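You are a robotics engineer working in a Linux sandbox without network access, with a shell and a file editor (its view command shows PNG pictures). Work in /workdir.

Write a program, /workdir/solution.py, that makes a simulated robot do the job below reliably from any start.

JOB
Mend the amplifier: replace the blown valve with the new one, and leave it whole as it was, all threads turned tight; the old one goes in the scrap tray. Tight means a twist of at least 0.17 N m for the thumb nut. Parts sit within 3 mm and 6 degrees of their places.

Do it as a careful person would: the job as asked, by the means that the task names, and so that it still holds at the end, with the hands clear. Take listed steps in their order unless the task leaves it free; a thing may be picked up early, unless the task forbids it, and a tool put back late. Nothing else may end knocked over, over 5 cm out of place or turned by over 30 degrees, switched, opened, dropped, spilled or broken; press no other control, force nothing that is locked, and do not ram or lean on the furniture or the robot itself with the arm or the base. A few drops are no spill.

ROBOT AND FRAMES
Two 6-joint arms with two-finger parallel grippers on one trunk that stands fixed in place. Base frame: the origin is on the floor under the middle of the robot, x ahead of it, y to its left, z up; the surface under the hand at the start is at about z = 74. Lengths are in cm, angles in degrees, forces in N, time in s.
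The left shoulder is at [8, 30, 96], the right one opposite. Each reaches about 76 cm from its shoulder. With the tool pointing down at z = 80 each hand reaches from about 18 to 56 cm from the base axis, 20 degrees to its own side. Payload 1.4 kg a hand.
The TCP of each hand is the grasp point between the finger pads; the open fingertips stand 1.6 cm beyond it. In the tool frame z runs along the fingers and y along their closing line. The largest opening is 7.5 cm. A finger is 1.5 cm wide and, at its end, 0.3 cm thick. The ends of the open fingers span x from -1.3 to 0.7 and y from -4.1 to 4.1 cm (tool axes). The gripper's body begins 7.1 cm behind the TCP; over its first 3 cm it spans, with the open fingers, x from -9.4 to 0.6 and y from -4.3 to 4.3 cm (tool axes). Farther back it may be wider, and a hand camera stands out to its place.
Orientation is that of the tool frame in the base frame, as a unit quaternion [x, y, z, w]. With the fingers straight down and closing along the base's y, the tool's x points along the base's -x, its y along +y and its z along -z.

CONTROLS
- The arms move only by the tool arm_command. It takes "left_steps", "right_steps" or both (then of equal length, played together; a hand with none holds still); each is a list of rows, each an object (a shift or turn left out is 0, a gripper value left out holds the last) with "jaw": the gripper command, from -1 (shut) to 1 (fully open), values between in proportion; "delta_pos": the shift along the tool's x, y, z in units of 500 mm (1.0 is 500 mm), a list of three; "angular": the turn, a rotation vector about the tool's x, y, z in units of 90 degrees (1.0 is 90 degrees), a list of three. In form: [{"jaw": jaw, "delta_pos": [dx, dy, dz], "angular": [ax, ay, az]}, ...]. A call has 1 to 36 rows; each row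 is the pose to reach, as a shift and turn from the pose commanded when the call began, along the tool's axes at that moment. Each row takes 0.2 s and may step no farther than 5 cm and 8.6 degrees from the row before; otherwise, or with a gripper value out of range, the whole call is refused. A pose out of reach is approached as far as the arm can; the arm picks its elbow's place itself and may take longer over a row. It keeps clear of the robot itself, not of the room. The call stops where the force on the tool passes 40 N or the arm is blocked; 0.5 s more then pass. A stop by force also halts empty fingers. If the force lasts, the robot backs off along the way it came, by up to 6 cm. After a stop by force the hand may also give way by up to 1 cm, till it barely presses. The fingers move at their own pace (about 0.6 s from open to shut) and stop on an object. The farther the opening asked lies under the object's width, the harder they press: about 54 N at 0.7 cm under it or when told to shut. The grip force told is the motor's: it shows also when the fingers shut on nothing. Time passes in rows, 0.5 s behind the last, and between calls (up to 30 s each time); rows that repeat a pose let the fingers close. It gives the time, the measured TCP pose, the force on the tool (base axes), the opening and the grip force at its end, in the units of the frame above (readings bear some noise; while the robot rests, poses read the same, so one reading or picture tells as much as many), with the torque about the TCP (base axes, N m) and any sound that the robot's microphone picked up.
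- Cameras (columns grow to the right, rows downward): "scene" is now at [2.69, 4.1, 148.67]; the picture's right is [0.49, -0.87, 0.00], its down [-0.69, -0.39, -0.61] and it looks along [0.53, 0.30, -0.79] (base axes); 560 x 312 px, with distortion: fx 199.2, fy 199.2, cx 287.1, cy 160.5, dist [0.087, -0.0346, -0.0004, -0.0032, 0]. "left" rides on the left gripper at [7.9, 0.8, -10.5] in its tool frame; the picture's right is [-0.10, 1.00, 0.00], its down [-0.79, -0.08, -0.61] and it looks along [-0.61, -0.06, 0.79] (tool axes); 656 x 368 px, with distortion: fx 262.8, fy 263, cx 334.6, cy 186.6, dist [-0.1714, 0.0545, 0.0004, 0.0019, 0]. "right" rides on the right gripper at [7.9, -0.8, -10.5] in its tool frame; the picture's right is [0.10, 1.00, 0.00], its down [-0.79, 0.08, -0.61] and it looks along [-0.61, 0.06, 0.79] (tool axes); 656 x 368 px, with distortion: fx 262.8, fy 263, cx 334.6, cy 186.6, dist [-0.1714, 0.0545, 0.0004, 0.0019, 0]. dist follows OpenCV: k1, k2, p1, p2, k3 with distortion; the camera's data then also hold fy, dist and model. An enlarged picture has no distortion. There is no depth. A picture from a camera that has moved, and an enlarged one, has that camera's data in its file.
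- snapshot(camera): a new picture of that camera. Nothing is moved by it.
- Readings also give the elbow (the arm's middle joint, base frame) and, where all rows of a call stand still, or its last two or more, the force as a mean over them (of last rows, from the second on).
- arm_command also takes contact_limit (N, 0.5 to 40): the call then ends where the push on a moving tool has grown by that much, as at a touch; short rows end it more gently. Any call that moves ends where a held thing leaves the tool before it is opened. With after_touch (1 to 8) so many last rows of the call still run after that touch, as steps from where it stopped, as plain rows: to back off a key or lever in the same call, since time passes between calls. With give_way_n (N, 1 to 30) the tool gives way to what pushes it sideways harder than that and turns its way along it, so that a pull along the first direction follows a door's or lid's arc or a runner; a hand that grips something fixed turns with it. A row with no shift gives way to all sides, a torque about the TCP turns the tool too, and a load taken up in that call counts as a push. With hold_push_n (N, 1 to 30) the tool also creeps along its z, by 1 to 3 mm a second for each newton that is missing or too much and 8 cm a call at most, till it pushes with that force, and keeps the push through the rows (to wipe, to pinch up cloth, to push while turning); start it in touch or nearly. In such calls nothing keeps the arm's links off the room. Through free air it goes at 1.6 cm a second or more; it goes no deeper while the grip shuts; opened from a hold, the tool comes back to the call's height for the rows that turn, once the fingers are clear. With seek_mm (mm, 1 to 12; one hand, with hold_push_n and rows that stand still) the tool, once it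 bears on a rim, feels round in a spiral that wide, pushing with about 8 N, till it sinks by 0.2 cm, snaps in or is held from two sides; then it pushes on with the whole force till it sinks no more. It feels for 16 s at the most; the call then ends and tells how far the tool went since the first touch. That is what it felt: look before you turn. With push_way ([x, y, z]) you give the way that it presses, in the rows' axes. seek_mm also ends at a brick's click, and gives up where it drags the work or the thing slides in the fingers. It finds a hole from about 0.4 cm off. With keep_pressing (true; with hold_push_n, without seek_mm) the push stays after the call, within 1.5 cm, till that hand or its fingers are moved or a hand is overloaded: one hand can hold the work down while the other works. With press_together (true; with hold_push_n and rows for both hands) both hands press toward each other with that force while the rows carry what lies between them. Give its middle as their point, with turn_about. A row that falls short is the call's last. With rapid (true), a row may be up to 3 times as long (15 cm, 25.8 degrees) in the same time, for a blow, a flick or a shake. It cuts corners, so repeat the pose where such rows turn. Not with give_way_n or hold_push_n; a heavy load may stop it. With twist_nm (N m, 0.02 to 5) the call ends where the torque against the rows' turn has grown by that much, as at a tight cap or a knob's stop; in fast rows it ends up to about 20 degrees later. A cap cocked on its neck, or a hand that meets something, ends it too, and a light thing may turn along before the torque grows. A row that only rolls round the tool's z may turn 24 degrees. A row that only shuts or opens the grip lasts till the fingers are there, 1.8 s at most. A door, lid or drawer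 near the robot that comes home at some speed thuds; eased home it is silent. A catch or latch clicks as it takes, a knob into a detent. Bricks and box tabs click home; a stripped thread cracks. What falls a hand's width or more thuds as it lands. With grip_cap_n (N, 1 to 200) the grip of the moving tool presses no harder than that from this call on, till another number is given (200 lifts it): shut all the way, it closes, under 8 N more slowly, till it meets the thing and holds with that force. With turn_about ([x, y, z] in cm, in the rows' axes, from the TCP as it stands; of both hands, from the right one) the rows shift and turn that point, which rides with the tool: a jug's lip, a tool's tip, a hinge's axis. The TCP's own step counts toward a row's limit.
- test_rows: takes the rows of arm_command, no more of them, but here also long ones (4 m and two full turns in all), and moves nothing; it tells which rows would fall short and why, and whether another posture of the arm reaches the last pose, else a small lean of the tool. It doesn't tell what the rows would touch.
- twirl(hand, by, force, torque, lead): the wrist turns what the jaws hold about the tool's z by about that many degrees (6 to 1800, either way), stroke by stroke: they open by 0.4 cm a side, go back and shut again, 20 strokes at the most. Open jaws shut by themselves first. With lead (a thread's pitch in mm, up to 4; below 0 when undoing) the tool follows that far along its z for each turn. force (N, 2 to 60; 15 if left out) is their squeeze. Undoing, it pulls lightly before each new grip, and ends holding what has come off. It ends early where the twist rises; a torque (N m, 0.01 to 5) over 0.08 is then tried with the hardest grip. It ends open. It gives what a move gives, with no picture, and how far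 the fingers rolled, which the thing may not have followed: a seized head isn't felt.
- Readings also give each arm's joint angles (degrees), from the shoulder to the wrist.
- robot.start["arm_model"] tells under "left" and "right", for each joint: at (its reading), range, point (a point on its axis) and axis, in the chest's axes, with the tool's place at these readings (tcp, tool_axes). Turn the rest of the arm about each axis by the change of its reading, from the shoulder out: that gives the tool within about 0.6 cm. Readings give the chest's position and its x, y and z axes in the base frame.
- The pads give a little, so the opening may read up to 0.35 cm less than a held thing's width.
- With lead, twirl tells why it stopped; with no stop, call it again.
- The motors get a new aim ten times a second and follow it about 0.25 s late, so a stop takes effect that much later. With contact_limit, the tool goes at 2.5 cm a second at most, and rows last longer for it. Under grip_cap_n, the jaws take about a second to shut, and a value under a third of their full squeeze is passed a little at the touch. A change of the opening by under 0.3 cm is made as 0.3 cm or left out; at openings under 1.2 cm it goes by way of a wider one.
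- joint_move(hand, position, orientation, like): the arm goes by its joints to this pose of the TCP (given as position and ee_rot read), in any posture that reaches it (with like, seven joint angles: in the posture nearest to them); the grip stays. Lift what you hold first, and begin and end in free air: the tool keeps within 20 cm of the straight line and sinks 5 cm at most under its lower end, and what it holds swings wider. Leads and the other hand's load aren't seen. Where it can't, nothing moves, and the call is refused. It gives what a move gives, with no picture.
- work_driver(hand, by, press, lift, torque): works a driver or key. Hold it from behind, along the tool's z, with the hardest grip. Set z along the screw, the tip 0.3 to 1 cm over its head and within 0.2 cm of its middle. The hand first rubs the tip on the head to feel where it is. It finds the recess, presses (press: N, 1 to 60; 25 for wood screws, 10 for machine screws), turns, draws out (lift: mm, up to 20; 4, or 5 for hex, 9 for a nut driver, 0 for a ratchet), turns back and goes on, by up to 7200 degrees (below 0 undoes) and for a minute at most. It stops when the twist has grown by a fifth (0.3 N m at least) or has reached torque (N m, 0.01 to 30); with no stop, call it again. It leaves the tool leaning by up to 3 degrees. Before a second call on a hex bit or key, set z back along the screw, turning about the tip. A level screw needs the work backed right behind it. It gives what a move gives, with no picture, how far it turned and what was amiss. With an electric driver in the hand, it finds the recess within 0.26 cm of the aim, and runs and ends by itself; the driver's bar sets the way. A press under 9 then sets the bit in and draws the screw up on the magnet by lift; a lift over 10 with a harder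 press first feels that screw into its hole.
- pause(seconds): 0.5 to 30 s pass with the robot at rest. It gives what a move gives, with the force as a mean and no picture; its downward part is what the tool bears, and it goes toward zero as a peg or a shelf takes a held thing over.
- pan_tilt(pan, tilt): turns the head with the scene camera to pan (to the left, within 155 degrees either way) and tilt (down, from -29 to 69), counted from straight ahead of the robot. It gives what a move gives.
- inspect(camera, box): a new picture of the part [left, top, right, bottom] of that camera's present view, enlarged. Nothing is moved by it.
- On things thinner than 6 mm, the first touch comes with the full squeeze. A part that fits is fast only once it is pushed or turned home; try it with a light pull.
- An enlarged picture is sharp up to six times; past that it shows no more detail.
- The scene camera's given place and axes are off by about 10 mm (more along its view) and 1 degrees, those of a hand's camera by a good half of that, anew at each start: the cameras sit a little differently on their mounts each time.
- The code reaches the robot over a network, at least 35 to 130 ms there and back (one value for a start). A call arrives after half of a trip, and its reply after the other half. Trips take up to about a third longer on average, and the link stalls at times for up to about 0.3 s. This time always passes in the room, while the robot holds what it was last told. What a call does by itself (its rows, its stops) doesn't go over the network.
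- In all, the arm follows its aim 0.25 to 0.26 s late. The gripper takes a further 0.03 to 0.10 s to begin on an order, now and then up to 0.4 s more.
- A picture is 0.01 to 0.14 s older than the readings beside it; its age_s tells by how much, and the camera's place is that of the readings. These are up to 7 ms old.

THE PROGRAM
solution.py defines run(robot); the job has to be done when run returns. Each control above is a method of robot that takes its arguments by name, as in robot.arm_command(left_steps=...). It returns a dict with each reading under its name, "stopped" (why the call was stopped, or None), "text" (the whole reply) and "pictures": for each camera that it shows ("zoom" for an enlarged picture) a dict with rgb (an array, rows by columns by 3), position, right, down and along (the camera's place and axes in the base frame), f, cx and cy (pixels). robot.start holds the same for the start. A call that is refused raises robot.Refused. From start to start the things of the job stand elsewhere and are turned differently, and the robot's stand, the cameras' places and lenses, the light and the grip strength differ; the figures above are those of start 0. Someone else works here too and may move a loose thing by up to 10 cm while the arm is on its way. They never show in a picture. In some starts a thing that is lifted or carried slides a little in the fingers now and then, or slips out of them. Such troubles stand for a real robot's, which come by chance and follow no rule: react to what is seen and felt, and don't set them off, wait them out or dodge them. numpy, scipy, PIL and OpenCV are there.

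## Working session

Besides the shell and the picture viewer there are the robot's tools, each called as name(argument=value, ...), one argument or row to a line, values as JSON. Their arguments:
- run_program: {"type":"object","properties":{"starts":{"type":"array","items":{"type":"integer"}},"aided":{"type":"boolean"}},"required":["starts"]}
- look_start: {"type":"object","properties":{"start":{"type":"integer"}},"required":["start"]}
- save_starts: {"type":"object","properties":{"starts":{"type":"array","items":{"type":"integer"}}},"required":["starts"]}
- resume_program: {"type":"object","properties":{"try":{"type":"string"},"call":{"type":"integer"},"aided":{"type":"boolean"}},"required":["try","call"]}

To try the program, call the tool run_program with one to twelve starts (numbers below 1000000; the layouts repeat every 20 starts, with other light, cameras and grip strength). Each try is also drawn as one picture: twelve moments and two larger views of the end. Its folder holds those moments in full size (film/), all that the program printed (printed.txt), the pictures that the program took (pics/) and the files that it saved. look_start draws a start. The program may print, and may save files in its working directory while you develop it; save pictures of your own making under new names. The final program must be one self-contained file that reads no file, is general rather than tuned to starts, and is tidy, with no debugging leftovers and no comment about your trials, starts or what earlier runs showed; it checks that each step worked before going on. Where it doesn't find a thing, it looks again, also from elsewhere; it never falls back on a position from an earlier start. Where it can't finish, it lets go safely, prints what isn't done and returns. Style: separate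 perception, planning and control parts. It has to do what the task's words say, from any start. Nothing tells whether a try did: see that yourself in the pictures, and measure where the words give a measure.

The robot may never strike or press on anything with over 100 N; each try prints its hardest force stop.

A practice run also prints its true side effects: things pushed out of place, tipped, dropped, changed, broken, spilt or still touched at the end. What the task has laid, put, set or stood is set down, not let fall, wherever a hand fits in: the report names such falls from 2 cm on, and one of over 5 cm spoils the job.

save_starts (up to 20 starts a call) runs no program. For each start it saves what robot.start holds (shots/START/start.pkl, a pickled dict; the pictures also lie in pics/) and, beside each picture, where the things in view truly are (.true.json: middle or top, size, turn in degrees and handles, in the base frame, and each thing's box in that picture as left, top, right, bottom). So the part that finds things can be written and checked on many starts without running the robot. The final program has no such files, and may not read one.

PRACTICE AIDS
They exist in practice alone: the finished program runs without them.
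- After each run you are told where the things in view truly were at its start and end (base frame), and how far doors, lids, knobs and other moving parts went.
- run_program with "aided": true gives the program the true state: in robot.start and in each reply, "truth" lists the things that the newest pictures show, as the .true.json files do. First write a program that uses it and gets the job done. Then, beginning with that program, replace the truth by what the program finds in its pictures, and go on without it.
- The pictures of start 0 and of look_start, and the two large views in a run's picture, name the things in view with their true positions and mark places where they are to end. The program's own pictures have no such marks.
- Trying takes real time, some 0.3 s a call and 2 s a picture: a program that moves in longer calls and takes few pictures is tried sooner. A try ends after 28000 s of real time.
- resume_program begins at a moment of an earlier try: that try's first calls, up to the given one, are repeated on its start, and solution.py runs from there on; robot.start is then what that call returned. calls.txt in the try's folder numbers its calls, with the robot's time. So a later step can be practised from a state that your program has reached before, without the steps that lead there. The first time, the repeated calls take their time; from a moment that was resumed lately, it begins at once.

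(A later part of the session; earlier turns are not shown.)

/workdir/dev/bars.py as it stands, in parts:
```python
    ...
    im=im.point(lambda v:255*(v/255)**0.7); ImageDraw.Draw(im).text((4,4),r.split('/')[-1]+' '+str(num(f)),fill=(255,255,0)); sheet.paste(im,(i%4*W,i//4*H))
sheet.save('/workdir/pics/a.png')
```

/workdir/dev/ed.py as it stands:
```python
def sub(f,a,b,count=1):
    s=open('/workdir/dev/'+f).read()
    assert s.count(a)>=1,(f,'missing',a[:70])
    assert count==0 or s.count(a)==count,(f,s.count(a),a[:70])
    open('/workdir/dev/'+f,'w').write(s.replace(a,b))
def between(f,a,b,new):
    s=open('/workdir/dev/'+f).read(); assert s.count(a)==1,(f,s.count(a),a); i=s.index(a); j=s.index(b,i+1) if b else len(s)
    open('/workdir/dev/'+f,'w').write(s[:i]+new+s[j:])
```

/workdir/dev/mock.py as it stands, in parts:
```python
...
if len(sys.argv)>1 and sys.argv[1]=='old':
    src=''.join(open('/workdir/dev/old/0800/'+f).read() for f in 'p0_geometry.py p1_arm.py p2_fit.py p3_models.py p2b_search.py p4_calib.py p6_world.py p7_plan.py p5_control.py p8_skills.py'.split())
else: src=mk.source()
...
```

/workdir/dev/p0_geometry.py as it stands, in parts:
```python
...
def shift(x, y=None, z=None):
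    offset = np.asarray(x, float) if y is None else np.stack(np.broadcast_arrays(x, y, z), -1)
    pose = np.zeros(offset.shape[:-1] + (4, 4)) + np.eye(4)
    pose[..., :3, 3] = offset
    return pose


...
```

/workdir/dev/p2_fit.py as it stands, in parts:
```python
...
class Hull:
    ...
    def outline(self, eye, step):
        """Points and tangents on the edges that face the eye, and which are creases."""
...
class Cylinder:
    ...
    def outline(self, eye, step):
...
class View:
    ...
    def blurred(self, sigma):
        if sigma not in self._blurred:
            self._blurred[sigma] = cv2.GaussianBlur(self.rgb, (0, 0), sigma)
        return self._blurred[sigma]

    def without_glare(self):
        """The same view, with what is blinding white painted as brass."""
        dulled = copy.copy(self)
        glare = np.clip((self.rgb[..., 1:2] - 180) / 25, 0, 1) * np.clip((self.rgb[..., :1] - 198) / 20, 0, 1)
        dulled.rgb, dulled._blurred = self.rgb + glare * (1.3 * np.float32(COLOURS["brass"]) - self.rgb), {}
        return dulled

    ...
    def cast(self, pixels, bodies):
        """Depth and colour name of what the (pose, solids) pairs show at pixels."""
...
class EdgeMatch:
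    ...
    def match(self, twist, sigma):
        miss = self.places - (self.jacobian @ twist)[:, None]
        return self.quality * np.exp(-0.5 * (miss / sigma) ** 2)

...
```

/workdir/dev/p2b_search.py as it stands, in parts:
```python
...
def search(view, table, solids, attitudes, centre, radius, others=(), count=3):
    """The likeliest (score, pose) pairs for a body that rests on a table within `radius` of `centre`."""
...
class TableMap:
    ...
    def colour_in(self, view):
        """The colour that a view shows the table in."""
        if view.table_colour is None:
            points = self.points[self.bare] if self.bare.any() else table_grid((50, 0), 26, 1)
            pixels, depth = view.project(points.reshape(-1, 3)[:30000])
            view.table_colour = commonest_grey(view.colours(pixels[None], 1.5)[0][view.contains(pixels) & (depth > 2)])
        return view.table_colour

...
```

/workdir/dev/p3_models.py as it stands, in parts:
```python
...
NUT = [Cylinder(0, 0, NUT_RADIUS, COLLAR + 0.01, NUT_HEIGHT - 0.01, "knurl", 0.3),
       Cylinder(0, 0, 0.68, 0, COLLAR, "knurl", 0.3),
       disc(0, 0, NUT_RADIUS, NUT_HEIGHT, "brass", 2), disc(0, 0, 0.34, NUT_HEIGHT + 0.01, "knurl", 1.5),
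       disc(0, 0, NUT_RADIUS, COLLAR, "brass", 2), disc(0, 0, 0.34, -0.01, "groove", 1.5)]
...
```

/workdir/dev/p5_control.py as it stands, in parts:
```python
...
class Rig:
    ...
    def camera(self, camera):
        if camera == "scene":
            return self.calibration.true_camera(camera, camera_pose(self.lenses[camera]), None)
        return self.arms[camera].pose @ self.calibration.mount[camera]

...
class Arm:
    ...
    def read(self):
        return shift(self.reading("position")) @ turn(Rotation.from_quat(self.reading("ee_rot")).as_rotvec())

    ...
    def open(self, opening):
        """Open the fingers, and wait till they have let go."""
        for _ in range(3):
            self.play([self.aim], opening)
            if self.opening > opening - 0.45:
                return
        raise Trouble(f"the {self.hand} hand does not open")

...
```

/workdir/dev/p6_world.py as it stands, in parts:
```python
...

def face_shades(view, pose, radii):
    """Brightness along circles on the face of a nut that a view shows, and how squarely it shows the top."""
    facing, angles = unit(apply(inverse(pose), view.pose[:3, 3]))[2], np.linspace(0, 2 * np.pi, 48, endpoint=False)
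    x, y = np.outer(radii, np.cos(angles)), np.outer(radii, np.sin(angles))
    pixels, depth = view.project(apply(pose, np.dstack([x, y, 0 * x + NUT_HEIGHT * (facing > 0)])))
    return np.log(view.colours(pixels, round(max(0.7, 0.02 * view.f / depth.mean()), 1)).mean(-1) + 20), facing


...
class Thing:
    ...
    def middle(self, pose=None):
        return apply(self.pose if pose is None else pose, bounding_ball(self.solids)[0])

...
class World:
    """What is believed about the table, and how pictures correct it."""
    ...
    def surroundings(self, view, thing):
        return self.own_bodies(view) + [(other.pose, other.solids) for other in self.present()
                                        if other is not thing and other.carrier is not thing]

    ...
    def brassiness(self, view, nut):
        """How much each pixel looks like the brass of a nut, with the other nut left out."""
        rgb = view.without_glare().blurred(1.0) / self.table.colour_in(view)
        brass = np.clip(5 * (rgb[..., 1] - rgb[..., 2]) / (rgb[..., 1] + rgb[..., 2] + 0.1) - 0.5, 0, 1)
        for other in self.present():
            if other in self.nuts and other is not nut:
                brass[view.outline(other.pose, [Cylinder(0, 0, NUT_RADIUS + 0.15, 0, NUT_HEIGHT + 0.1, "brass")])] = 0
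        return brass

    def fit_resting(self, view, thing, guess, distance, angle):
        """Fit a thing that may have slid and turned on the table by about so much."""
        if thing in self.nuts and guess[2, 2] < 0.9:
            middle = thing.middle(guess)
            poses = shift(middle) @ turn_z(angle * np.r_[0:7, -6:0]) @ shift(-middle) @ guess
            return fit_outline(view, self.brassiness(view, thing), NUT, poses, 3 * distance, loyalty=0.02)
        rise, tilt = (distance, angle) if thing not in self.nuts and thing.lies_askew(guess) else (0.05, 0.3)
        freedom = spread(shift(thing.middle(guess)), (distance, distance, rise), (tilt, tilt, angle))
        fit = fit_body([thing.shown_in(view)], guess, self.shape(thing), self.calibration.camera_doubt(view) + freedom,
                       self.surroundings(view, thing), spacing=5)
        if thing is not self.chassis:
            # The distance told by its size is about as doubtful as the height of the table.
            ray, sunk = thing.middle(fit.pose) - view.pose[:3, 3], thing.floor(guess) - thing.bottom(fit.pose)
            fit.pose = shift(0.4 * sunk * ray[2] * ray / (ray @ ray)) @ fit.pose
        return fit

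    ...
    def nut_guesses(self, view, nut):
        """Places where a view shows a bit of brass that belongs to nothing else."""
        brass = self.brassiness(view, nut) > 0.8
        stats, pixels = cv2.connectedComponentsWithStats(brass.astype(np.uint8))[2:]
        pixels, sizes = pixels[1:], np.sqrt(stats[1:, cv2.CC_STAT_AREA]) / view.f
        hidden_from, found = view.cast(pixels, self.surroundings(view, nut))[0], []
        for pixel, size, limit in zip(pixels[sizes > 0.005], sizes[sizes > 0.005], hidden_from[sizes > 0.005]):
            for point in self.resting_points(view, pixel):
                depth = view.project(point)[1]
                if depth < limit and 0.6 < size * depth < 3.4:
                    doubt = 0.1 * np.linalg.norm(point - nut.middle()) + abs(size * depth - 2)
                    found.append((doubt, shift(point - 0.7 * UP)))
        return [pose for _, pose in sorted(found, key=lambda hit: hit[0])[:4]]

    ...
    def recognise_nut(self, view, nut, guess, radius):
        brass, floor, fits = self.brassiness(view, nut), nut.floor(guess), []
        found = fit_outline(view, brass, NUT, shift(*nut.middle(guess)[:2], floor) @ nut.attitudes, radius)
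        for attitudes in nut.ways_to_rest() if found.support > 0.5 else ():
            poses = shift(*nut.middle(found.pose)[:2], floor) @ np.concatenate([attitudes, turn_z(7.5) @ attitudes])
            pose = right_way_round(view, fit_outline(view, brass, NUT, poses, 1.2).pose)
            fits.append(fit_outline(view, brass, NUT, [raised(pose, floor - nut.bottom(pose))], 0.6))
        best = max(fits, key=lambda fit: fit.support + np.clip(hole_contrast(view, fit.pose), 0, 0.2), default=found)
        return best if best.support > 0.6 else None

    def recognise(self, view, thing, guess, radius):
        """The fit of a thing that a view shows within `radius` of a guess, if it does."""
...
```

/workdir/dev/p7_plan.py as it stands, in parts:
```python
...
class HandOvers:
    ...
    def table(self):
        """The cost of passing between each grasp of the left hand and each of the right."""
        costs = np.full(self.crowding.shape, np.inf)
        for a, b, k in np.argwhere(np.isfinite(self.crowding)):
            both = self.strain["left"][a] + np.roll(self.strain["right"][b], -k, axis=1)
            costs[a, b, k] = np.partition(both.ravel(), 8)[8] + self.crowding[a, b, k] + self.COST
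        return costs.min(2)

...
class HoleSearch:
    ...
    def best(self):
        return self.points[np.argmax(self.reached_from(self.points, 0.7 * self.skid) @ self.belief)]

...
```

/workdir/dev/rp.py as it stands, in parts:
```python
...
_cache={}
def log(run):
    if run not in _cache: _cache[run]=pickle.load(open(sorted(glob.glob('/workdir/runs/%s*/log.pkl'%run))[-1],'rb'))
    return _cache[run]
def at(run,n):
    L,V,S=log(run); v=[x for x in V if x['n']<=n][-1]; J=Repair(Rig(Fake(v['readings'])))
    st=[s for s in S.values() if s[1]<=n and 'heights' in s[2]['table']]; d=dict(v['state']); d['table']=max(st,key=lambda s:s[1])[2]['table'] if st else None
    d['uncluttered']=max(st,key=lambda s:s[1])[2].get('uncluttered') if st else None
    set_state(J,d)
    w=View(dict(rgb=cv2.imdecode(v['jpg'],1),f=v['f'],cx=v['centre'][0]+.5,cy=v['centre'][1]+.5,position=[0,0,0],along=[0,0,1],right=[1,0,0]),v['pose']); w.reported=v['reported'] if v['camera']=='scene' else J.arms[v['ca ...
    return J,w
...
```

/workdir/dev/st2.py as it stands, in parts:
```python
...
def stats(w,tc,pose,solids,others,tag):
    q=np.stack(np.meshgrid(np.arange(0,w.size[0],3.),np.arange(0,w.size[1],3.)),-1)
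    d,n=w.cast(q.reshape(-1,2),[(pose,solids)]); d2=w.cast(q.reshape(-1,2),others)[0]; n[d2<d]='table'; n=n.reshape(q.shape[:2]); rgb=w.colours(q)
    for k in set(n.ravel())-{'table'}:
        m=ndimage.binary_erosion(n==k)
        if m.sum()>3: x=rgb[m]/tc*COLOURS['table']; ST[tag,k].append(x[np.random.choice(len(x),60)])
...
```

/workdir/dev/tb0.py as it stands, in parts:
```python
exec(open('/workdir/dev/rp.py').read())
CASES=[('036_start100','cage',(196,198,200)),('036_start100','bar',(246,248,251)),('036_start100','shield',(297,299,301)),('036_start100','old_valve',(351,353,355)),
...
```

```bash
cd /workdir/dev; grep -n "find_near" ../runs/050_start234/trace.txt | awk '$2>=660 && $2<=745 || $2>=1095 && $2<=1116' | cut -c1-150; cat > /tmp/a.py <<'E'
exec(open('/workdir/dev/rp.py').read())
run='050_start234'
ims=[]
for n in (125,129,688,712,736,1104,1111,1115):
    J,w=at(run,n); im=w.rgb.astype(np.uint8).copy(); im=cv2.resize(im,(480,270)); cv2.putText(im,'%d %s'%(w.n,w.camera),(5,20),0,0.6,(255,255,0),2); ims.append(im)
S=np.vstack([np.hstack(ims[:4]),np.hstack(ims[4:])]); cv2.imwrite('/workdir/pics/a.png',S[...,::-1])
E
OMP_NUM_THREADS=1 python3 /tmp/a.py
```

```text
548: 663  976.2           find_near(left, thumb nut, @[44.1  9.  88.5]) ->  thumb nut at [43.43  9.02 88.47] err [ -2.27 -17.38  13.87] tilt 90.0/0 
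551: 667  988.5           find_near(right, thumb nut, @[44.1  9.  88.5]) ->  thumb nut at [43.43  9.02 88.47] err [ -2.27 -17.38  13.87] tilt 90.0/0 
554: 668  993.9       find_near(scene, thumb nut, @[43.6  9.1 87.3]) ->  thumb nut at [43.43  9.02 88.47] err [ -2.27 -17.38  13.87] tilt 90.0/0 
556: 672  999.8           find_near(left, thumb nut, @[48.8 10.2 79.4]) ->  thumb nut at [48.81 10.22 80.01] err [  3.11 -16.18   5.41] tilt 0.0/0 
558: 675 1005.0           find_near(left, thumb nut, @[48.8 10.2 79.4]) ->  thumb nut at [48.81 10.22 80.01] err [  3.11 -16.18   5.41] tilt 0.0/0 
561: 679 1014.4           find_near(right, thumb nut, @[48.8 10.2 79.4]) ->  thumb nut at [48.81 10.22 80.01] err [  3.11 -16.18   5.41] tilt 0.0/0 
564: 680 1019.0       find_near(scene, thumb nut, @[48.  12.5 79.4]) ->  thumb nut at [48.81 10.22 80.01] err [  3.11 -16.18   5.41] tilt 0.0/0 
565: 681 1019.0       find_near(scene, thumb nut, @[ 65.1 -17.8  75.9]) ->  thumb nut at [48.81 10.22 80.01] err [  3.11 -16.18   5.41] tilt 0.0/0 
569: 688 1025.8           find_near(left, thumb nut, @[44.   9.  88.5]) ->  thumb nut at [40.6   6.28 88.52] err [ -5.1  -20.12  13.92] tilt 90.0/0 
571: 688 1025.8       find_near(scene, thumb nut, @[43.5  8.7 87.3]) ->  thumb nut at [40.6   6.28 88.52] err [ -5.1  -20.12  13.92] tilt 90.0/0 
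590: 712 1063.8           find_near(left, thumb nut, @[44.1  9.  88.5]) ->  thumb nut at [41.04  6.36 87.95] err [ -4.66 -20.04  13.35] tilt 0.0/0 
592: 712 1063.8       find_near(scene, thumb nut, @[43.6  9.1 87.3]) ->  thumb nut at [41.04  6.36 87.95] err [ -4.66 -20.04  13.35] tilt 0.0/0 
612: 736 1100.3           find_near(left, thumb nut, @[44.   9.4 88.5]) ->  thumb nut at [44.74  9.68 88.51] err [ -0.96 -16.72  13.91] tilt 90.0/0 
614: 736 1100.3       find_near(scene, thumb nut, @[43.6  9.1 87.3]) ->  thumb nut at [44.74  9.68 88.51] err [ -0.96 -16.72  13.91] tilt 90.0/0 
```

View /workdir/pics/a.png

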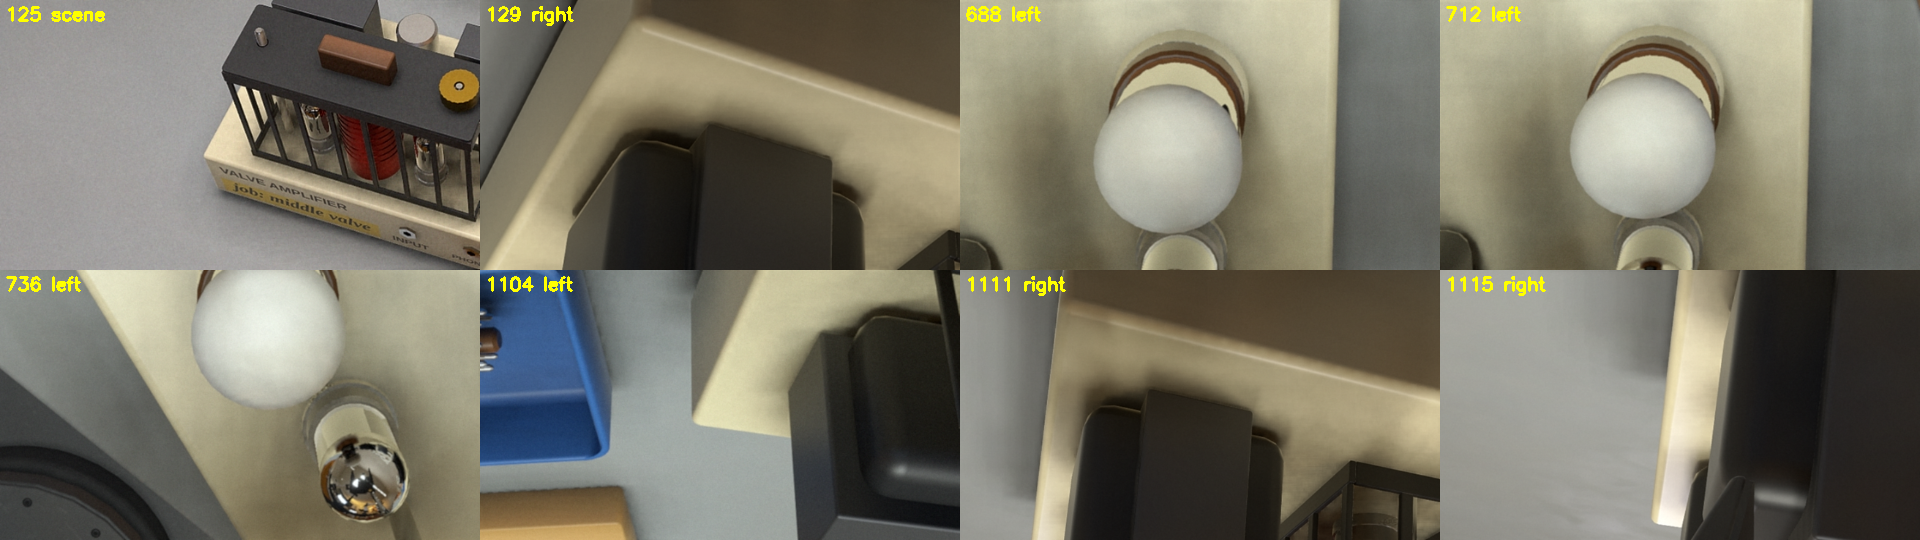

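```bash
cd /workdir/dev; cat nutset.py | head -30; cat nut5.py | head -40; grep -n "def colour_in" -A16 p2b_search.py; grep -n "def without_glare" -A14 p2_fit.py; grep -l "look_closely(thumb" ../runs/*/trace.txt | tr '\n' ' '
```

```text
exec(open('/workdir/dev/rp.py').read())
import glob
def collect(runs):
    out=[]
    for run in runs:
        L,V,S=log(run); last=None
        for v in V:
            # last known truth of a nut on the table
            for n,k,r in L[max(0,v['n']-1):v['n']]:
                ts=[t for t in r.get('truth') or [] if t['name']=='thumb nut' and t['centre'][2]<75.6]
            if not ts or (v['camera']=='scene')!=bool(os.environ.get('FAR')): continue
            t=ts[0]; c=np.array(t['centre']); d=np.linalg.norm(c-v['pose'][:3,3])
            if (d<36 or os.environ.get('FAR')) and v['f']>600: out.append((run,v['n'],t,d))
    return out
if __name__=='__main__':
    D=collect(['025_start2','025_start8','025_start12']); ims=[]
    print(len(D),[(r[-2:],n,t['tilt'],round(d)) for r,n,t,d in D])
    for r,n,t,d in D:
        J,w=at(r,n); 
        m=np.abs(warmth(w.blurred(2))-0.6)<0.25; lab,c=ndimage.label(m)
        if not c: continue
        k=np.argmax(np.bincount(lab.ravel())[1:])+1; cy,cx=ndimage.center_of_mass(lab==k); h=2.1*w.f/d
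        im=cv2.getRectSubPix(w.rgb.astype(np.uint8),(int(2*h),int(2*h)),(cx,cy)); im=cv2.resize((255*(im/255)**0.7).astype(np.uint8)[...,::-1],(170,170),interpolation=cv2.INTER_AREA); cv2.putText(im,'%s %d t%d'%(r[9:],n,t['tilt']),(2,12),0,0.42,(255,0,0),1); ims.append(im)
    sheet(ims[:40],8)
exec(open('/workdir/dev/rp.py').read())
rng=np.random.default_rng(0); rows=[]; neg=[]
for run in sys.argv[1:]:
    L,V,S=log(run)
    for v in V:
        st=v['state']['things'][1]
        if st[1] is not None or v['n']<90 or v['f']<1.5*(199 if v['camera']=='scene' else 263): continue
        J,w=at(run,v['n']); W=J.world; nut=W.nuts[0]
        ts=[t for r in L[max(v['n']-40,0):v['n']] for t in r[2].get('truth') or [] if t['name']=='guard cage' and 'centre' in t]
        if not ts: continue
        off=W.cage.pose[:3,3]-ts[-1]['centre']; off[2]=0
        tn=[t for t in w.truth or [] if t['name']=='thumb nut' and 'centre' in t and 70<t['centre'][2]<77]
        if not(tn and w.contains(w.project(tn[0]['centre']+off)[0],30)):
            if (not tn or w.camera=='scene') and rng.random()<.4: neg.append((run[-2:],w.n,W.recognise_nut(w,nut,shift(*w.on_plane(w.size/2,74.7)[:2],74),2.5) is not None))
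            continue
        t=tn[0]; g=shift(*(t['centre']+off+rng.normal(0,.6,3))[:2],74)
        p=W.recognise_nut(w,nut,g,2.5)
        f=None if p is None else W.fit_resting(w,nut,shift(*rng.normal(0,.3,2),0)@p,.6,4)
        rows.append((run[-2:],w.n,w.camera,t['tilt'],None if p is None else round(angle_between(p[:3,2],UP)),f and round(float(f.support),2),f and round(np.linalg.norm(nut.middle(f.pose)-nut.middle(p)),2)))
    _cache.clear()
print(len(rows),len(neg),[n for n in neg if n[2]])
print([r for r in rows if r[4] is None or abs(r[4]-r[3])>20])
print([r for r in rows if r[4] is not None and r[2]!='scene' and (r[5]<0.72 or r[6]>0.25)])
115:    def colour_in(self, view):
116-        """The colour that a view shows the table in."""
117-        if view.table_colour is None:
118-            points = self.points[self.bare] if self.bare.any() else table_grid((50, 0), 26, 1)
119-            pixels, depth = view.project(points.reshape(-1, 3)[:30000])
120-            view.table_colour = commonest_grey(view.colours(pixels[None], 1.5)[0][view.contains(pixels) & (depth > 2)])
121-        return view.table_colour
122-
123-    def update(self, view, table_colour, things, hands):
124-        """Take in a view that shows the (pose, solids) pairs of known things and of the hands."""
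125-        pixels, depth = view.project(self.points)
126-        seen = view.contains(pixels, 2) & (depth > 2) & (np.linalg.norm(self.points - view.pose[:3, 3], axis=-1) < 130)
127-        known, own = np.zeros_like(seen), np.zeros_like(seen)
128-        known[seen] = view.cast(pixels[seen], things)[0] < np.inf
129-        own[seen] = view.cast(pixels[seen], hands)[0] < np.inf
130-        blur = round(max(0.7, 0.45 * self.CELL * view.f / np.median(depth[seen])), 1)
131-        shade, tint = shade_and_tint(view.colours(pixels, blur), table_colour)
199:    def without_glare(self):
200-        """The same view, with what is blinding white painted as brass."""
201-        dulled = copy.copy(self)
202-        glare = np.clip((self.rgb[..., 1:2] - 180) / 25, 0, 1) * np.clip((self.rgb[..., :1] - 198) / 20, 0, 1)
203-        dulled.rgb, dulled._blurred = self.rgb + glare * (1.3 * np.float32(COLOURS["brass"]) - self.rgb), {}
204-        return dulled
205-
206-    def project(self, points):
207-        """Pixels and depths of base-frame points."""
208-        local = apply(inverse(self.pose), points)
209-        depth = local[..., 2]
210-        return self.centre + self.f * local[..., :2] / np.maximum(depth, 0.1)[..., None], depth
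211-
212-    def rays(self, pixels):
213-        """Base-frame directions through pixels, each of depth 1."""
../runs/025_start12/trace.txt ../runs/025_start2/trace.txt ../runs/025_start8/trace.txt ../runs/027_start14/trace.txt ../runs/027_start2/trace.txt ../runs/027_start4/trace.txt ../runs/027_start8/trace.txt ../runs/033_start52/trace.txt ../runs/034_start60/trace.txt ../runs/034_start62/trace.txt ../runs/034_start64/trace.txt ../runs/034_start66/trace.txt ../runs/034_start72/trace.txt ../runs/034_start73/trace.txt ../runs/034_start78/trace.txt ../runs/035_start97/trace.txt ../runs/038_start122/trace.txt ../runs/040_start136/trace.txt ../runs/046_start199/trace.txt ../runs/046_start204/trace.txt ../runs/047_start110/trace.txt ../runs/048_start225/trace.txt ../runs/050_start234/trace.txt 
```

```bash
cd /workdir/dev; cat > nut6.py <<'E'
exec(open('/workdir/dev/rp.py').read())
import re
rows=[]
for run in sys.argv[1:]:
    try: L,V,S=log(run)
    except Exception as e: continue
    ns={v['n'] for v in V}; seen=set()
    for l in open('/workdir/runs/%s/trace.txt'%run):
        m=re.match(r'\s*(\d+)\s+[\d.]+\s+find_near\((\w+), thumb nut, @\[([^\]]+)\]',l)
        if not m or int(m[1]) not in ns or int(m[1]) in seen: continue
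        n=int(m[1]); seen.add(n)
        try: J,w=at(run,n)
        except Exception as e: break
        if w.camera!=m[2]: continue
        W=J.world; lost=[x for x in W.nuts if x.carrier is None and not x.known] or [x for x in W.nuts if x.carrier is None]
        if not lost: continue
        g=np.array(m[3].split(),float); nut=min(lost,key=lambda x:np.linalg.norm(x.middle()-g))
        guess=shift(*g) if w.camera=='scene' else nut.pose
        f=W.recognise_nut(w,nut,guess,2.5)
        if f is None: continue
        tn=[np.array(t['centre']) for t in w.truth or [] if t['name']=='thumb nut' and 'centre' in t]
        true=any(np.linalg.norm(c-nut.middle(f.pose))<3.2 for c in tn)
        rgb=w.without_glare().blurred(1.0)/W.table.colour_in(w); ins=w.outline(f.pose,NUT)>0.5
        s=((rgb[...,1]-rgb[...,2])/(rgb[...,1]+rgb[...,2]+0.1))[ins]
        if not len(s): continue
        print(run[4:].replace('start',''),n,w.camera[0],'TRUE ' if true else 'false','z %.0f sup %.2f'%(nut.middle(f.pose)[2],f.support),np.round(np.percentile(s,[25,50,75]),2),flush=True)
    _cache.clear()
E
(OMP_NUM_THREADS=1 python3 nut6.py 033_start52 034_start60 034_start62 034_start64 034_start66 034_start72 034_start73 034_start78 > /tmp/o1.txt 2>&1 &
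OMP_NUM_THREADS=1 python3 nut6.py 035_start97 038_start122 040_start136 046_start199 046_start204 047_start110 048_start225 050_start234 > /tmp/o2.txt 2>&1; wait); cat /tmp/o1.txt /tmp/o2.txt | sort -k4,4 -k10,10 | awk '{printf "%s | ", $0; if (NR%2==0) print ""}'
```

```text
72 207 l TRUE  z 75 sup 0.93 [0.3  0.44 0.55] | 60 301 s TRUE  z 75 sup 0.69 [0.4  0.47 0.5 ] | 
60 312 s TRUE  z 75 sup 0.69 [0.4  0.47 0.5 ] | 225 283 l TRUE  z 75 sup 0.87 [0.5  0.52 0.54] | 
62 209 l TRUE  z 75 sup 0.87 [0.4  0.52 0.59] | 110 269 r TRUE  z 75 sup 0.92 [0.5  0.53 0.55] | 
64 208 l TRUE  z 75 sup 0.85 [0.5  0.58 0.62] | 66 226 l TRUE  z 75 sup 0.91 [0.5  0.58 0.67] | 
60 206 l TRUE  z 75 sup 0.94 [0.5  0.64 0.67] | 72 107 l TRUE  z 75 sup 0.94 [0.6  0.65 0.67] | 
72 176 l TRUE  z 75 sup 0.93 [0.6  0.66 0.69] | 73 106 l TRUE  z 75 sup 0.93 [0.6  0.67 0.71] | 
66 380 l TRUE  z 75 sup 0.93 [0.6  0.68 0.7 ] | 62 108 l TRUE  z 75 sup 0.75 [0.6  0.69 0.74] | 
72 137 l TRUE  z 75 sup 0.93 [0.33 0.36 0.55] | 60 137 l TRUE  z 75 sup 0.94 [0.36 0.4  0.56] | 
60 238 l TRUE  z 75 sup 0.94 [0.35 0.4  0.57] | 78 166 l TRUE  z 75 sup 0.93 [0.39 0.44 0.54] | 
72 205 l TRUE  z 75 sup 0.81 [0.34 0.46 0.5 ] | 72 228 l TRUE  z 75 sup 0.81 [0.36 0.46 0.5 ] | 
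72 250 l TRUE  z 75 sup 0.81 [0.37 0.46 0.5 ] | 72 271 l TRUE  z 75 sup 0.81 [0.38 0.46 0.5 ] | 
110 214 r TRUE  z 91 sup 0.90 [0.43 0.47 0.5 ] | 225 196 l TRUE  z 91 sup 0.86 [0.38 0.47 0.54] | 
60 319 s TRUE  z 75 sup 0.77 [0.38 0.47 0.5 ] | 64 459 l TRUE  z 75 sup 0.93 [0.41 0.47 0.5 ] | 
78 470 l TRUE  z 75 sup 0.95 [0.41 0.47 0.55] | 122 596 l TRUE  z 75 sup 0.88 [0.48 0.48 0.49] | 
136 578 l TRUE  z 75 sup 0.89 [0.46 0.48 0.49] | 73 345 l TRUE  z 75 sup 0.95 [0.44 0.48 0.62] | 
199 679 l TRUE  z 75 sup 0.88 [0.48 0.49 0.49] | 62 110 l TRUE  z 75 sup 0.92 [0.45 0.49 0.5 ] | 
73 202 l TRUE  z 75 sup 0.84 [0.49 0.49 0.49] | 73 221 l TRUE  z 75 sup 0.95 [0.44 0.49 0.62] | 
78 401 l TRUE  z 75 sup 0.88 [0.34 0.49 0.51] | 110 244 r TRUE  z 75 sup 0.81 [0.22 0.5  0.55] | 
225 234 l TRUE  z 75 sup 0.73 [0.17 0.5  0.56] | 64 285 r TRUE  z 75 sup 0.76 [0.22 0.5  0.57] | 
64 289 r TRUE  z 75 sup 0.76 [0.22 0.5  0.56] | 64 293 r TRUE  z 75 sup 0.75 [0.17 0.5  0.57] | 
225 257 l TRUE  z 75 sup 0.83 [0.39 0.51 0.58] | 60 328 l TRUE  z 75 sup 0.95 [0.49 0.51 0.52] | 
64 257 r TRUE  z 75 sup 0.93 [0.47 0.51 0.55] | 78 328 l TRUE  z 75 sup 0.96 [0.42 0.51 0.54] | 
78 336 l TRUE  z 75 sup 0.82 [0.45 0.51 0.52] | 78 478 l TRUE  z 75 sup 0.81 [0.51 0.51 0.51] | 
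78 279 l TRUE  z 75 sup 0.80 [0.49 0.52 0.52] | 122 568 l TRUE  z 75 sup 0.88 [0.44 0.53 0.6 ] | 
199 653 l TRUE  z 75 sup 0.86 [0.35 0.53 0.58] | 204 214 r TRUE  z 81 sup 0.72 [0.44 0.53 0.61] | 
60 159 l TRUE  z 75 sup 0.80 [0.28 0.53 0.6 ] | 64 281 r TRUE  z 75 sup 0.95 [0.48 0.53 0.58] | 
64 309 r TRUE  z 75 sup 0.82 [0.22 0.54 0.6 ] | 64 386 l TRUE  z 75 sup 0.93 [0.48 0.54 0.64] | 
78 138 l TRUE  z 75 sup 0.95 [0.51 0.54 0.57] | 78 188 l TRUE  z 75 sup 0.79 [0.27 0.54 0.61] | 
64 165 l TRUE  z 75 sup 0.95 [0.51 0.55 0.61] | 62 191 l TRUE  z 75 sup 0.91 [0.35 0.56 0.66] | 
60 256 l TRUE  z 75 sup 0.89 [0.48 0.57 0.65] | 64 188 l TRUE  z 75 sup 0.94 [0.51 0.57 0.64] | 
64 330 r TRUE  z 75 sup 0.93 [0.54 0.57 0.59] | 64 405 l TRUE  z 75 sup 0.95 [0.53 0.57 0.63] | 
66 201 l TRUE  z 75 sup 0.93 [0.52 0.58 0.61] | 66 339 l TRUE  z 75 sup 0.95 [0.44 0.58 0.71] | 
60 110 l TRUE  z 75 sup 0.94 [0.49 0.59 0.6 ] | 72 159 l TRUE  z 75 sup 0.82 [0.22 0.59 0.67] | 
73 150 l TRUE  z 75 sup 0.88 [0.46 0.59 0.66] | 66 130 l TRUE  z 75 sup 0.94 [0.56 0.6  0.7 ] | 
66 406 l TRUE  z 75 sup 0.94 [0.55 0.6  0.62] | 66 431 l TRUE  z 75 sup 0.92 [0.41 0.6  0.7 ] | 
73 132 l TRUE  z 75 sup 0.89 [0.46 0.6  0.68] | 60 275 l TRUE  z 75 sup 0.92 [0.53 0.61 0.63] | 
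62 135 l TRUE  z 75 sup 0.93 [0.54 0.61 0.63] | 62 227 l TRUE  z 75 sup 0.93 [0.55 0.61 0.63] | 
64 429 l TRUE  z 75 sup 0.95 [0.51 0.61 0.63] | 66 294 l TRUE  z 75 sup 0.94 [0.52 0.61 0.64] | 
66 320 l TRUE  z 75 sup 0.94 [0.57 0.61 0.7 ] | 60 177 l TRUE  z 75 sup 0.93 [0.53 0.62 0.66] | 
60 362 l TRUE  z 75 sup 0.94 [0.52 0.62 0.64] | 62 165 l TRUE  z 75 sup 0.93 [0.52 0.62 0.64] | 
64 227 l TRUE  z 75 sup 0.94 [0.52 0.62 0.65] | 66 247 l TRUE  z 75 sup 0.89 [0.53 0.62 0.67] | 
97 556 l TRUE  z 75 sup 0.94 [0.53 0.62 0.65] | 66 104 l TRUE  z 75 sup 0.95 [0.59 0.63 0.66] | 
66 452 l TRUE  z 75 sup 0.92 [0.55 0.63 0.68] | 73 242 l TRUE  z 75 sup 0.83 [0.37 0.63 0.67] | 
73 362 l TRUE  z 75 sup 0.83 [0.37 0.63 0.67] | 78 207 l TRUE  z 75 sup 0.93 [0.54 0.63 0.66] | 
64 361 l TRUE  z 75 sup 0.92 [0.46 0.64 0.67] | 66 470 l TRUE  z 75 sup 0.92 [0.58 0.64 0.67] | 
73 167 l TRUE  z 75 sup 0.94 [0.57 0.64 0.67] | 66 150 l TRUE  z 75 sup 0.93 [0.53 0.65 0.69] | 
66 268 l TRUE  z 75 sup 0.94 [0.57 0.65 0.67] | 66 360 l TRUE  z 75 sup 0.92 [0.55 0.65 0.7 ] | 
78 105 l TRUE  z 75 sup 0.94 [0.55 0.65 0.67] | 73 262 l TRUE  z 75 sup 0.93 [0.58 0.66 0.69] | 
73 288 l TRUE  z 75 sup 0.92 [0.59 0.66 0.69] | 73 382 l TRUE  z 75 sup 0.93 [0.59 0.66 0.7 ] | 
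73 194 l TRUE  z 75 sup 0.95 [0.62 0.68 0.71] | 73 319 l TRUE  z 75 sup 0.95 [0.62 0.68 0.72] | 
66 172 l TRUE  z 75 sup 0.94 [0.56 0.69 0.71] | 234 688 l false z 89 sup 0.83 [0.2  0.23 0.3 ] | 
62 525 s false z 81 sup 0.66 [0.4  0.48 0.48] | 62 532 s false z 81 sup 0.65 [0.4  0.48 0.48] | 
234 712 l false z 88 sup 0.88 [0.24 0.3  0.35] | 234 1104 l false z 81 sup 0.61 [0.26 0.42 0.5 ] | 
234 736 l false z 89 sup 0.62 [0.08 0.45 0.52] | 60 320 s false z 80 sup 0.65 [0.24 0.45 0.49] | 
234 357 r false z 80 sup 0.77 [0.01 0.47 0.49] | 62 449 s false z 81 sup 0.64 [0.42 0.48 0.48] | 
62 507 s false z 81 sup 0.65 [0.39 0.48 0.48] | 234 241 r false z 81 sup 0.69 [0.12 0.5  0.5 ] | 
```

```bash
cd /workdir/dev; sed -i "s/rgb=w.without_glare().blurred(1.0)/rgb=w.blurred(1.0)/; s/np.round(np.percentile(s,\[25,50,75\]),2)/'%.2f %.2f'%((s>0.33).mean(),(s>0.4).mean())/" nut6.py
(OMP_NUM_THREADS=1 python3 nut6.py 033_start52 034_start60 034_start62 034_start64 034_start66 034_start72 034_start73 034_start78 > /tmp/o1.txt 2>&1 &
OMP_NUM_THREADS=1 python3 nut6.py 035_start97 038_start122 040_start136 046_start199 046_start204 047_start110 048_start225 050_start234 > /tmp/o2.txt 2>&1; wait); cat /tmp/o1.txt /tmp/o2.txt | sort -k9,9n | head -36 | awk '{printf "%s | ", $0; if (NR%2==0) print ""}'; grep -h false /tmp/o[12].txt | sort -k9,9n | tail -4
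```

```text
234 1104 l false z 81 sup 0.61 0.00 0.00 | 234 241 r false z 81 sup 0.69 0.00 0.00 | 
234 357 r false z 80 sup 0.77 0.00 0.00 | 234 688 l false z 89 sup 0.83 0.00 0.00 | 
234 712 l false z 88 sup 0.88 0.00 0.00 | 234 736 l false z 89 sup 0.62 0.00 0.00 | 
62 449 s false z 81 sup 0.64 0.00 0.00 | 62 507 s false z 81 sup 0.65 0.00 0.00 | 
62 525 s false z 81 sup 0.66 0.00 0.00 | 62 532 s false z 81 sup 0.65 0.00 0.00 | 
73 202 l TRUE  z 75 sup 0.84 0.04 0.03 | 78 478 l TRUE  z 75 sup 0.81 0.05 0.03 | 
78 279 l TRUE  z 75 sup 0.80 0.38 0.31 | 78 336 l TRUE  z 75 sup 0.82 0.46 0.28 | 
72 207 l TRUE  z 75 sup 0.93 0.59 0.53 | 225 234 l TRUE  z 75 sup 0.73 0.60 0.56 | 
64 309 r TRUE  z 75 sup 0.82 0.62 0.59 | 110 244 r TRUE  z 75 sup 0.81 0.64 0.61 | 
72 205 l TRUE  z 75 sup 0.81 0.65 0.60 | 72 228 l TRUE  z 75 sup 0.81 0.65 0.60 | 
64 289 r TRUE  z 75 sup 0.76 0.66 0.61 | 72 250 l TRUE  z 75 sup 0.81 0.66 0.61 | 
72 271 l TRUE  z 75 sup 0.81 0.66 0.61 | 64 285 r TRUE  z 75 sup 0.76 0.67 0.62 | 
64 293 r TRUE  z 75 sup 0.75 0.67 0.62 | 225 257 l TRUE  z 75 sup 0.83 0.68 0.63 | 
60 320 s false z 80 sup 0.65 0.68 0.61 | 78 401 l TRUE  z 75 sup 0.88 0.69 0.65 | 
110 214 r TRUE  z 91 sup 0.90 0.71 0.51 | 72 159 l TRUE  z 75 sup 0.82 0.71 0.68 | 
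72 137 l TRUE  z 75 sup 0.93 0.72 0.47 | 78 188 l TRUE  z 75 sup 0.79 0.72 0.70 | 
60 159 l TRUE  z 75 sup 0.80 0.73 0.70 | 199 653 l TRUE  z 75 sup 0.86 0.76 0.72 | 
62 191 l TRUE  z 75 sup 0.91 0.76 0.72 | 73 242 l TRUE  z 75 sup 0.83 0.76 0.74 | 
62 507 s false z 81 sup 0.65 0.00 0.00
62 525 s false z 81 sup 0.66 0.00 0.00
62 532 s false z 81 sup 0.65 0.00 0.00
60 320 s false z 80 sup 0.65 0.68 0.61
```

```bash
cd /workdir/dev; python3 - <<'E'
exec(open('ed.py').read())
sub('p6_world.py','''def face_shades(view, pose, radii):''','''def yellowness(view, table_colour):
    rgb = view.blurred(1.0) / table_colour
    return (rgb[..., 1] - rgb[..., 2]) / (rgb[..., 1] + rgb[..., 2] + 0.1)


def face_shades(view, pose, radii):''')
sub('p6_world.py','''        rgb = view.without_glare().blurred(1.0) / self.table.colour_in(view)
        brass = np.clip(5 * (rgb[..., 1] - rgb[..., 2]) / (rgb[..., 1] + rgb[..., 2] + 0.1) - 0.5, 0, 1)
''','''        brass = np.clip(5 * yellowness(view.without_glare(), self.table.colour_in(view)) - 0.5, 0, 1)
''')
sub('p6_world.py','''    def fit_resting(self, view, thing, guess, distance, angle):''','''    def show_brass(self, view, labels):
        """Whether each labelled patch of a view has some plain brass in it, and is not mere glare."""
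        plain = yellowness(view, self.table.colour_in(view)) > 0.33
        return ndimage.mean(plain, labels, np.arange(1, labels.max() + 1)) > 0.015

    def fit_resting(self, view, thing, guess, distance, angle):''')
sub('p6_world.py','''        stats, pixels = cv2.connectedComponentsWithStats(brass.astype(np.uint8))[2:]
        pixels, sizes = pixels[1:], np.sqrt(stats[1:, cv2.CC_STAT_AREA]) / view.f
        hidden_from, found = view.cast(pixels, self.surroundings(view, nut))[0], []
        for pixel, size, limit in zip(pixels[sizes > 0.005], sizes[sizes > 0.005], hidden_from[sizes > 0.005]):
''','''        labels, stats, pixels = cv2.connectedComponentsWithStats(brass.astype(np.uint8))[1:]
        pixels, sizes = pixels[1:], np.sqrt(stats[1:, cv2.CC_STAT_AREA]) / view.f
        hidden_from, found = view.cast(pixels, self.surroundings(view, nut))[0], []
        likely = (sizes > 0.005) & self.show_brass(view, labels)
        for pixel, size, limit in zip(pixels[likely], sizes[likely], hidden_from[likely]):
''')
sub('p6_world.py','''        return best if best.support > 0.6 else None

    def recognise(self''','''        outline = (view.outline(best.pose, NUT) > 0.5).astype(int)
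        return best if best.support > 0.6 and self.show_brass(view, outline).any() else None

    def recognise(self''')
E
cat > /tmp/a.py <<'E'
exec(open('/workdir/dev/rp.py').read())
print(ndimage.mean(np.zeros((4,4),bool),np.zeros((4,4),int),np.arange(1,1))>0.015)
import re,importlib
for run in ('050_start234','034_start62','034_start60','046_start204','040_start136','038_start122','048_start225'):
    L,V,S=log(run); ns=[]
    for l in open('/workdir/runs/%s/trace.txt'%run):
        m=re.search(r'find_in\(view(\d+), thumb nut',l)
        if m: ns.append(int(m[1]))
    for n in ns[:5]:
        J,w=at(run,n); W=J.world; lost=[x for x in W.nuts if x.carrier is None and not x.known] or [x for x in W.nuts if x.carrier is None]
        if not lost: continue
        new=[np.round(p[:3,3]).astype(int).tolist() for p in W.nut_guesses(w,lost[0])]
        keep=World.show_brass; World.show_brass=lambda s,v,l: np.ones(l.max(),bool)
        old=[np.round(p[:3,3]).astype(int).tolist() for p in W.nut_guesses(w,lost[0])]; World.show_brass=keep
        print(run[9:],n,w.camera[0],'true',[np.round(t['centre']).astype(int).tolist() for t in w.truth or [] if t['name']=='thumb nut' and 'centre' in t and t['centre'][2]<90],'new',new,'old',len(old), [o for o in old if o not in new])
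    _cache.clear()
E
OMP_NUM_THREADS=1 python3 /tmp/a.py & OMP_NUM_THREADS=1 python3 nut6.py 034_start62 034_start73 034_start78 046_start204 050_start234 | cut -c1-40 | awk '{print $1,$4}' | sort | uniq -c; wait; cat /tmp/o[12].txt | awk '{print $1,$4}' | sort | uniq -c | tr '\n' ' '
```

```text
[]
234 123 s true [[5, 16, 5]] new [] old 4 [[46, 19, 79], [49, -4, 79], [65, -17, 76], [65, -17, 76]]
234 145 s true [[5, 16, 5]] new [] old 4 [[50, -4, 79], [65, -17, 76], [65, -17, 76], [46, 19, 79]]
234 164 s true [[5, 16, 5]] new [] old 4 [[50, -5, 79], [45, 19, 79], [65, -18, 76], [65, -18, 76]]
234 182 s true [[5, 16, 5]] new [] old 4 [[50, -4, 79], [54, 5, 79], [46, 4, 90], [65, -12, 76]]
234 200 l true [[5, 16, 5]] new [] old 2 [[38, 1, 79], [42, -1, 79]]
62 104 s true [[43, 28, 75]] new [[42, 29, 74]] old 4 [[41, 17, 79], [45, 30, 79], [41, 15, 79]]
62 160 s true [[36, 34, 75]] new [[35, 34, 74]] old 4 [[45, 30, 79], [41, 17, 79], [41, 14, 79]]
62 250 s true [[61, 18, 1]] new [] old 4 [[45, 30, 79], [41, 17, 79], [55, -7, 76], [56, -7, 76]]
62 261 s true [[61, 18, 1]] new [] old 4 [[45, 30, 79], [41, 17, 79], [56, -6, 76], [56, -6, 76]]
62 269 s true [[61, 18, 1]] new [] old 4 [[44, 28, 79], [56, -8, 76], [56, -8, 76], [56, -13, 76]]
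60 106 s true [[45, 41, 75]] new [[44, 42, 74]] old 3 [[40, 24, 79], [44, 3, 79]]
60 202 s true [[52, 43, 75]] new [[51, 43, 74]] old 3 [[40, 24, 79], [44, 3, 79]]
60 299 s true [[47, 28, 75]] new [] old 1 [[44, 3, 79]]
60 310 s true [[47, 28, 75]] new [] old 1 [[44, 3, 79]]
60 318 s true [[47, 28, 75]] new [] old 4 [[44, 3, 79], [54, 4, 79], [61, -7, 76], [61, -7, 76]]
204 193 s true [[50, -14, 81]] new [] old 1 [[56, -3, 79]]
204 201 s true [[50, -14, 81]] new [] old 1 [[56, -3, 79]]
204 206 s true [[50, -14, 81]] new [] old 1 [[57, -3, 79]]
204 210 s true [[50, -14, 81]] new [] old 3 [[51, -13, 79], [49, -18, 79], [57, -3, 79]]
136 574 s true [[34, 47, 75]] new [[33, 47, 74]] old 2 [[39, 29, 79]]
122 541 s true [[54, 40, 75], [31, 1, 75]] new [] old 2 [[55, -7, 76], [55, -7, 76]]
122 550 s true [[54, 40, 75], [31, 1, 75]] new [] old 2 [[55, -7, 76], [55, -7, 76]]
122 556 s true [[54, 40, 75], [31, 1, 75]] new [] old 2 [[56, -13, 76], [56, -13, 76]]
122 561 s true [[54, 40, 75], [31, 1, 75]] new [] old 2 [[56, -6, 76], [56, -6, 76]]
122 565 l true [[54, 40, 75], [31, 1, 75]] new [[30, 1, 74], [55, -6, 76], [55, -6, 76], [55, -12, 76]] old 4 []
225 190 s true [[32, 15, 75]] new [[46, 7, 90]] old 4 [[41, 2, 79], [73, -7, 76], [73, -7, 76]]
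      1 204 TRUE
      7 62 TRUE
     14 73 TRUE
     11 78 TRUE
      3 110 TRUE       2 122 TRUE       1 136 TRUE       2 199 TRUE       1 204 TRUE       4 225 TRUE       6 234 false      13 60 TRUE       1 60 false       7 62 TRUE       4 62 false      16 64 TRUE      17 66 TRUE       9 72 TRUE      14 73 TRUE      11 78 TRUE       1 97 TRUE 
```

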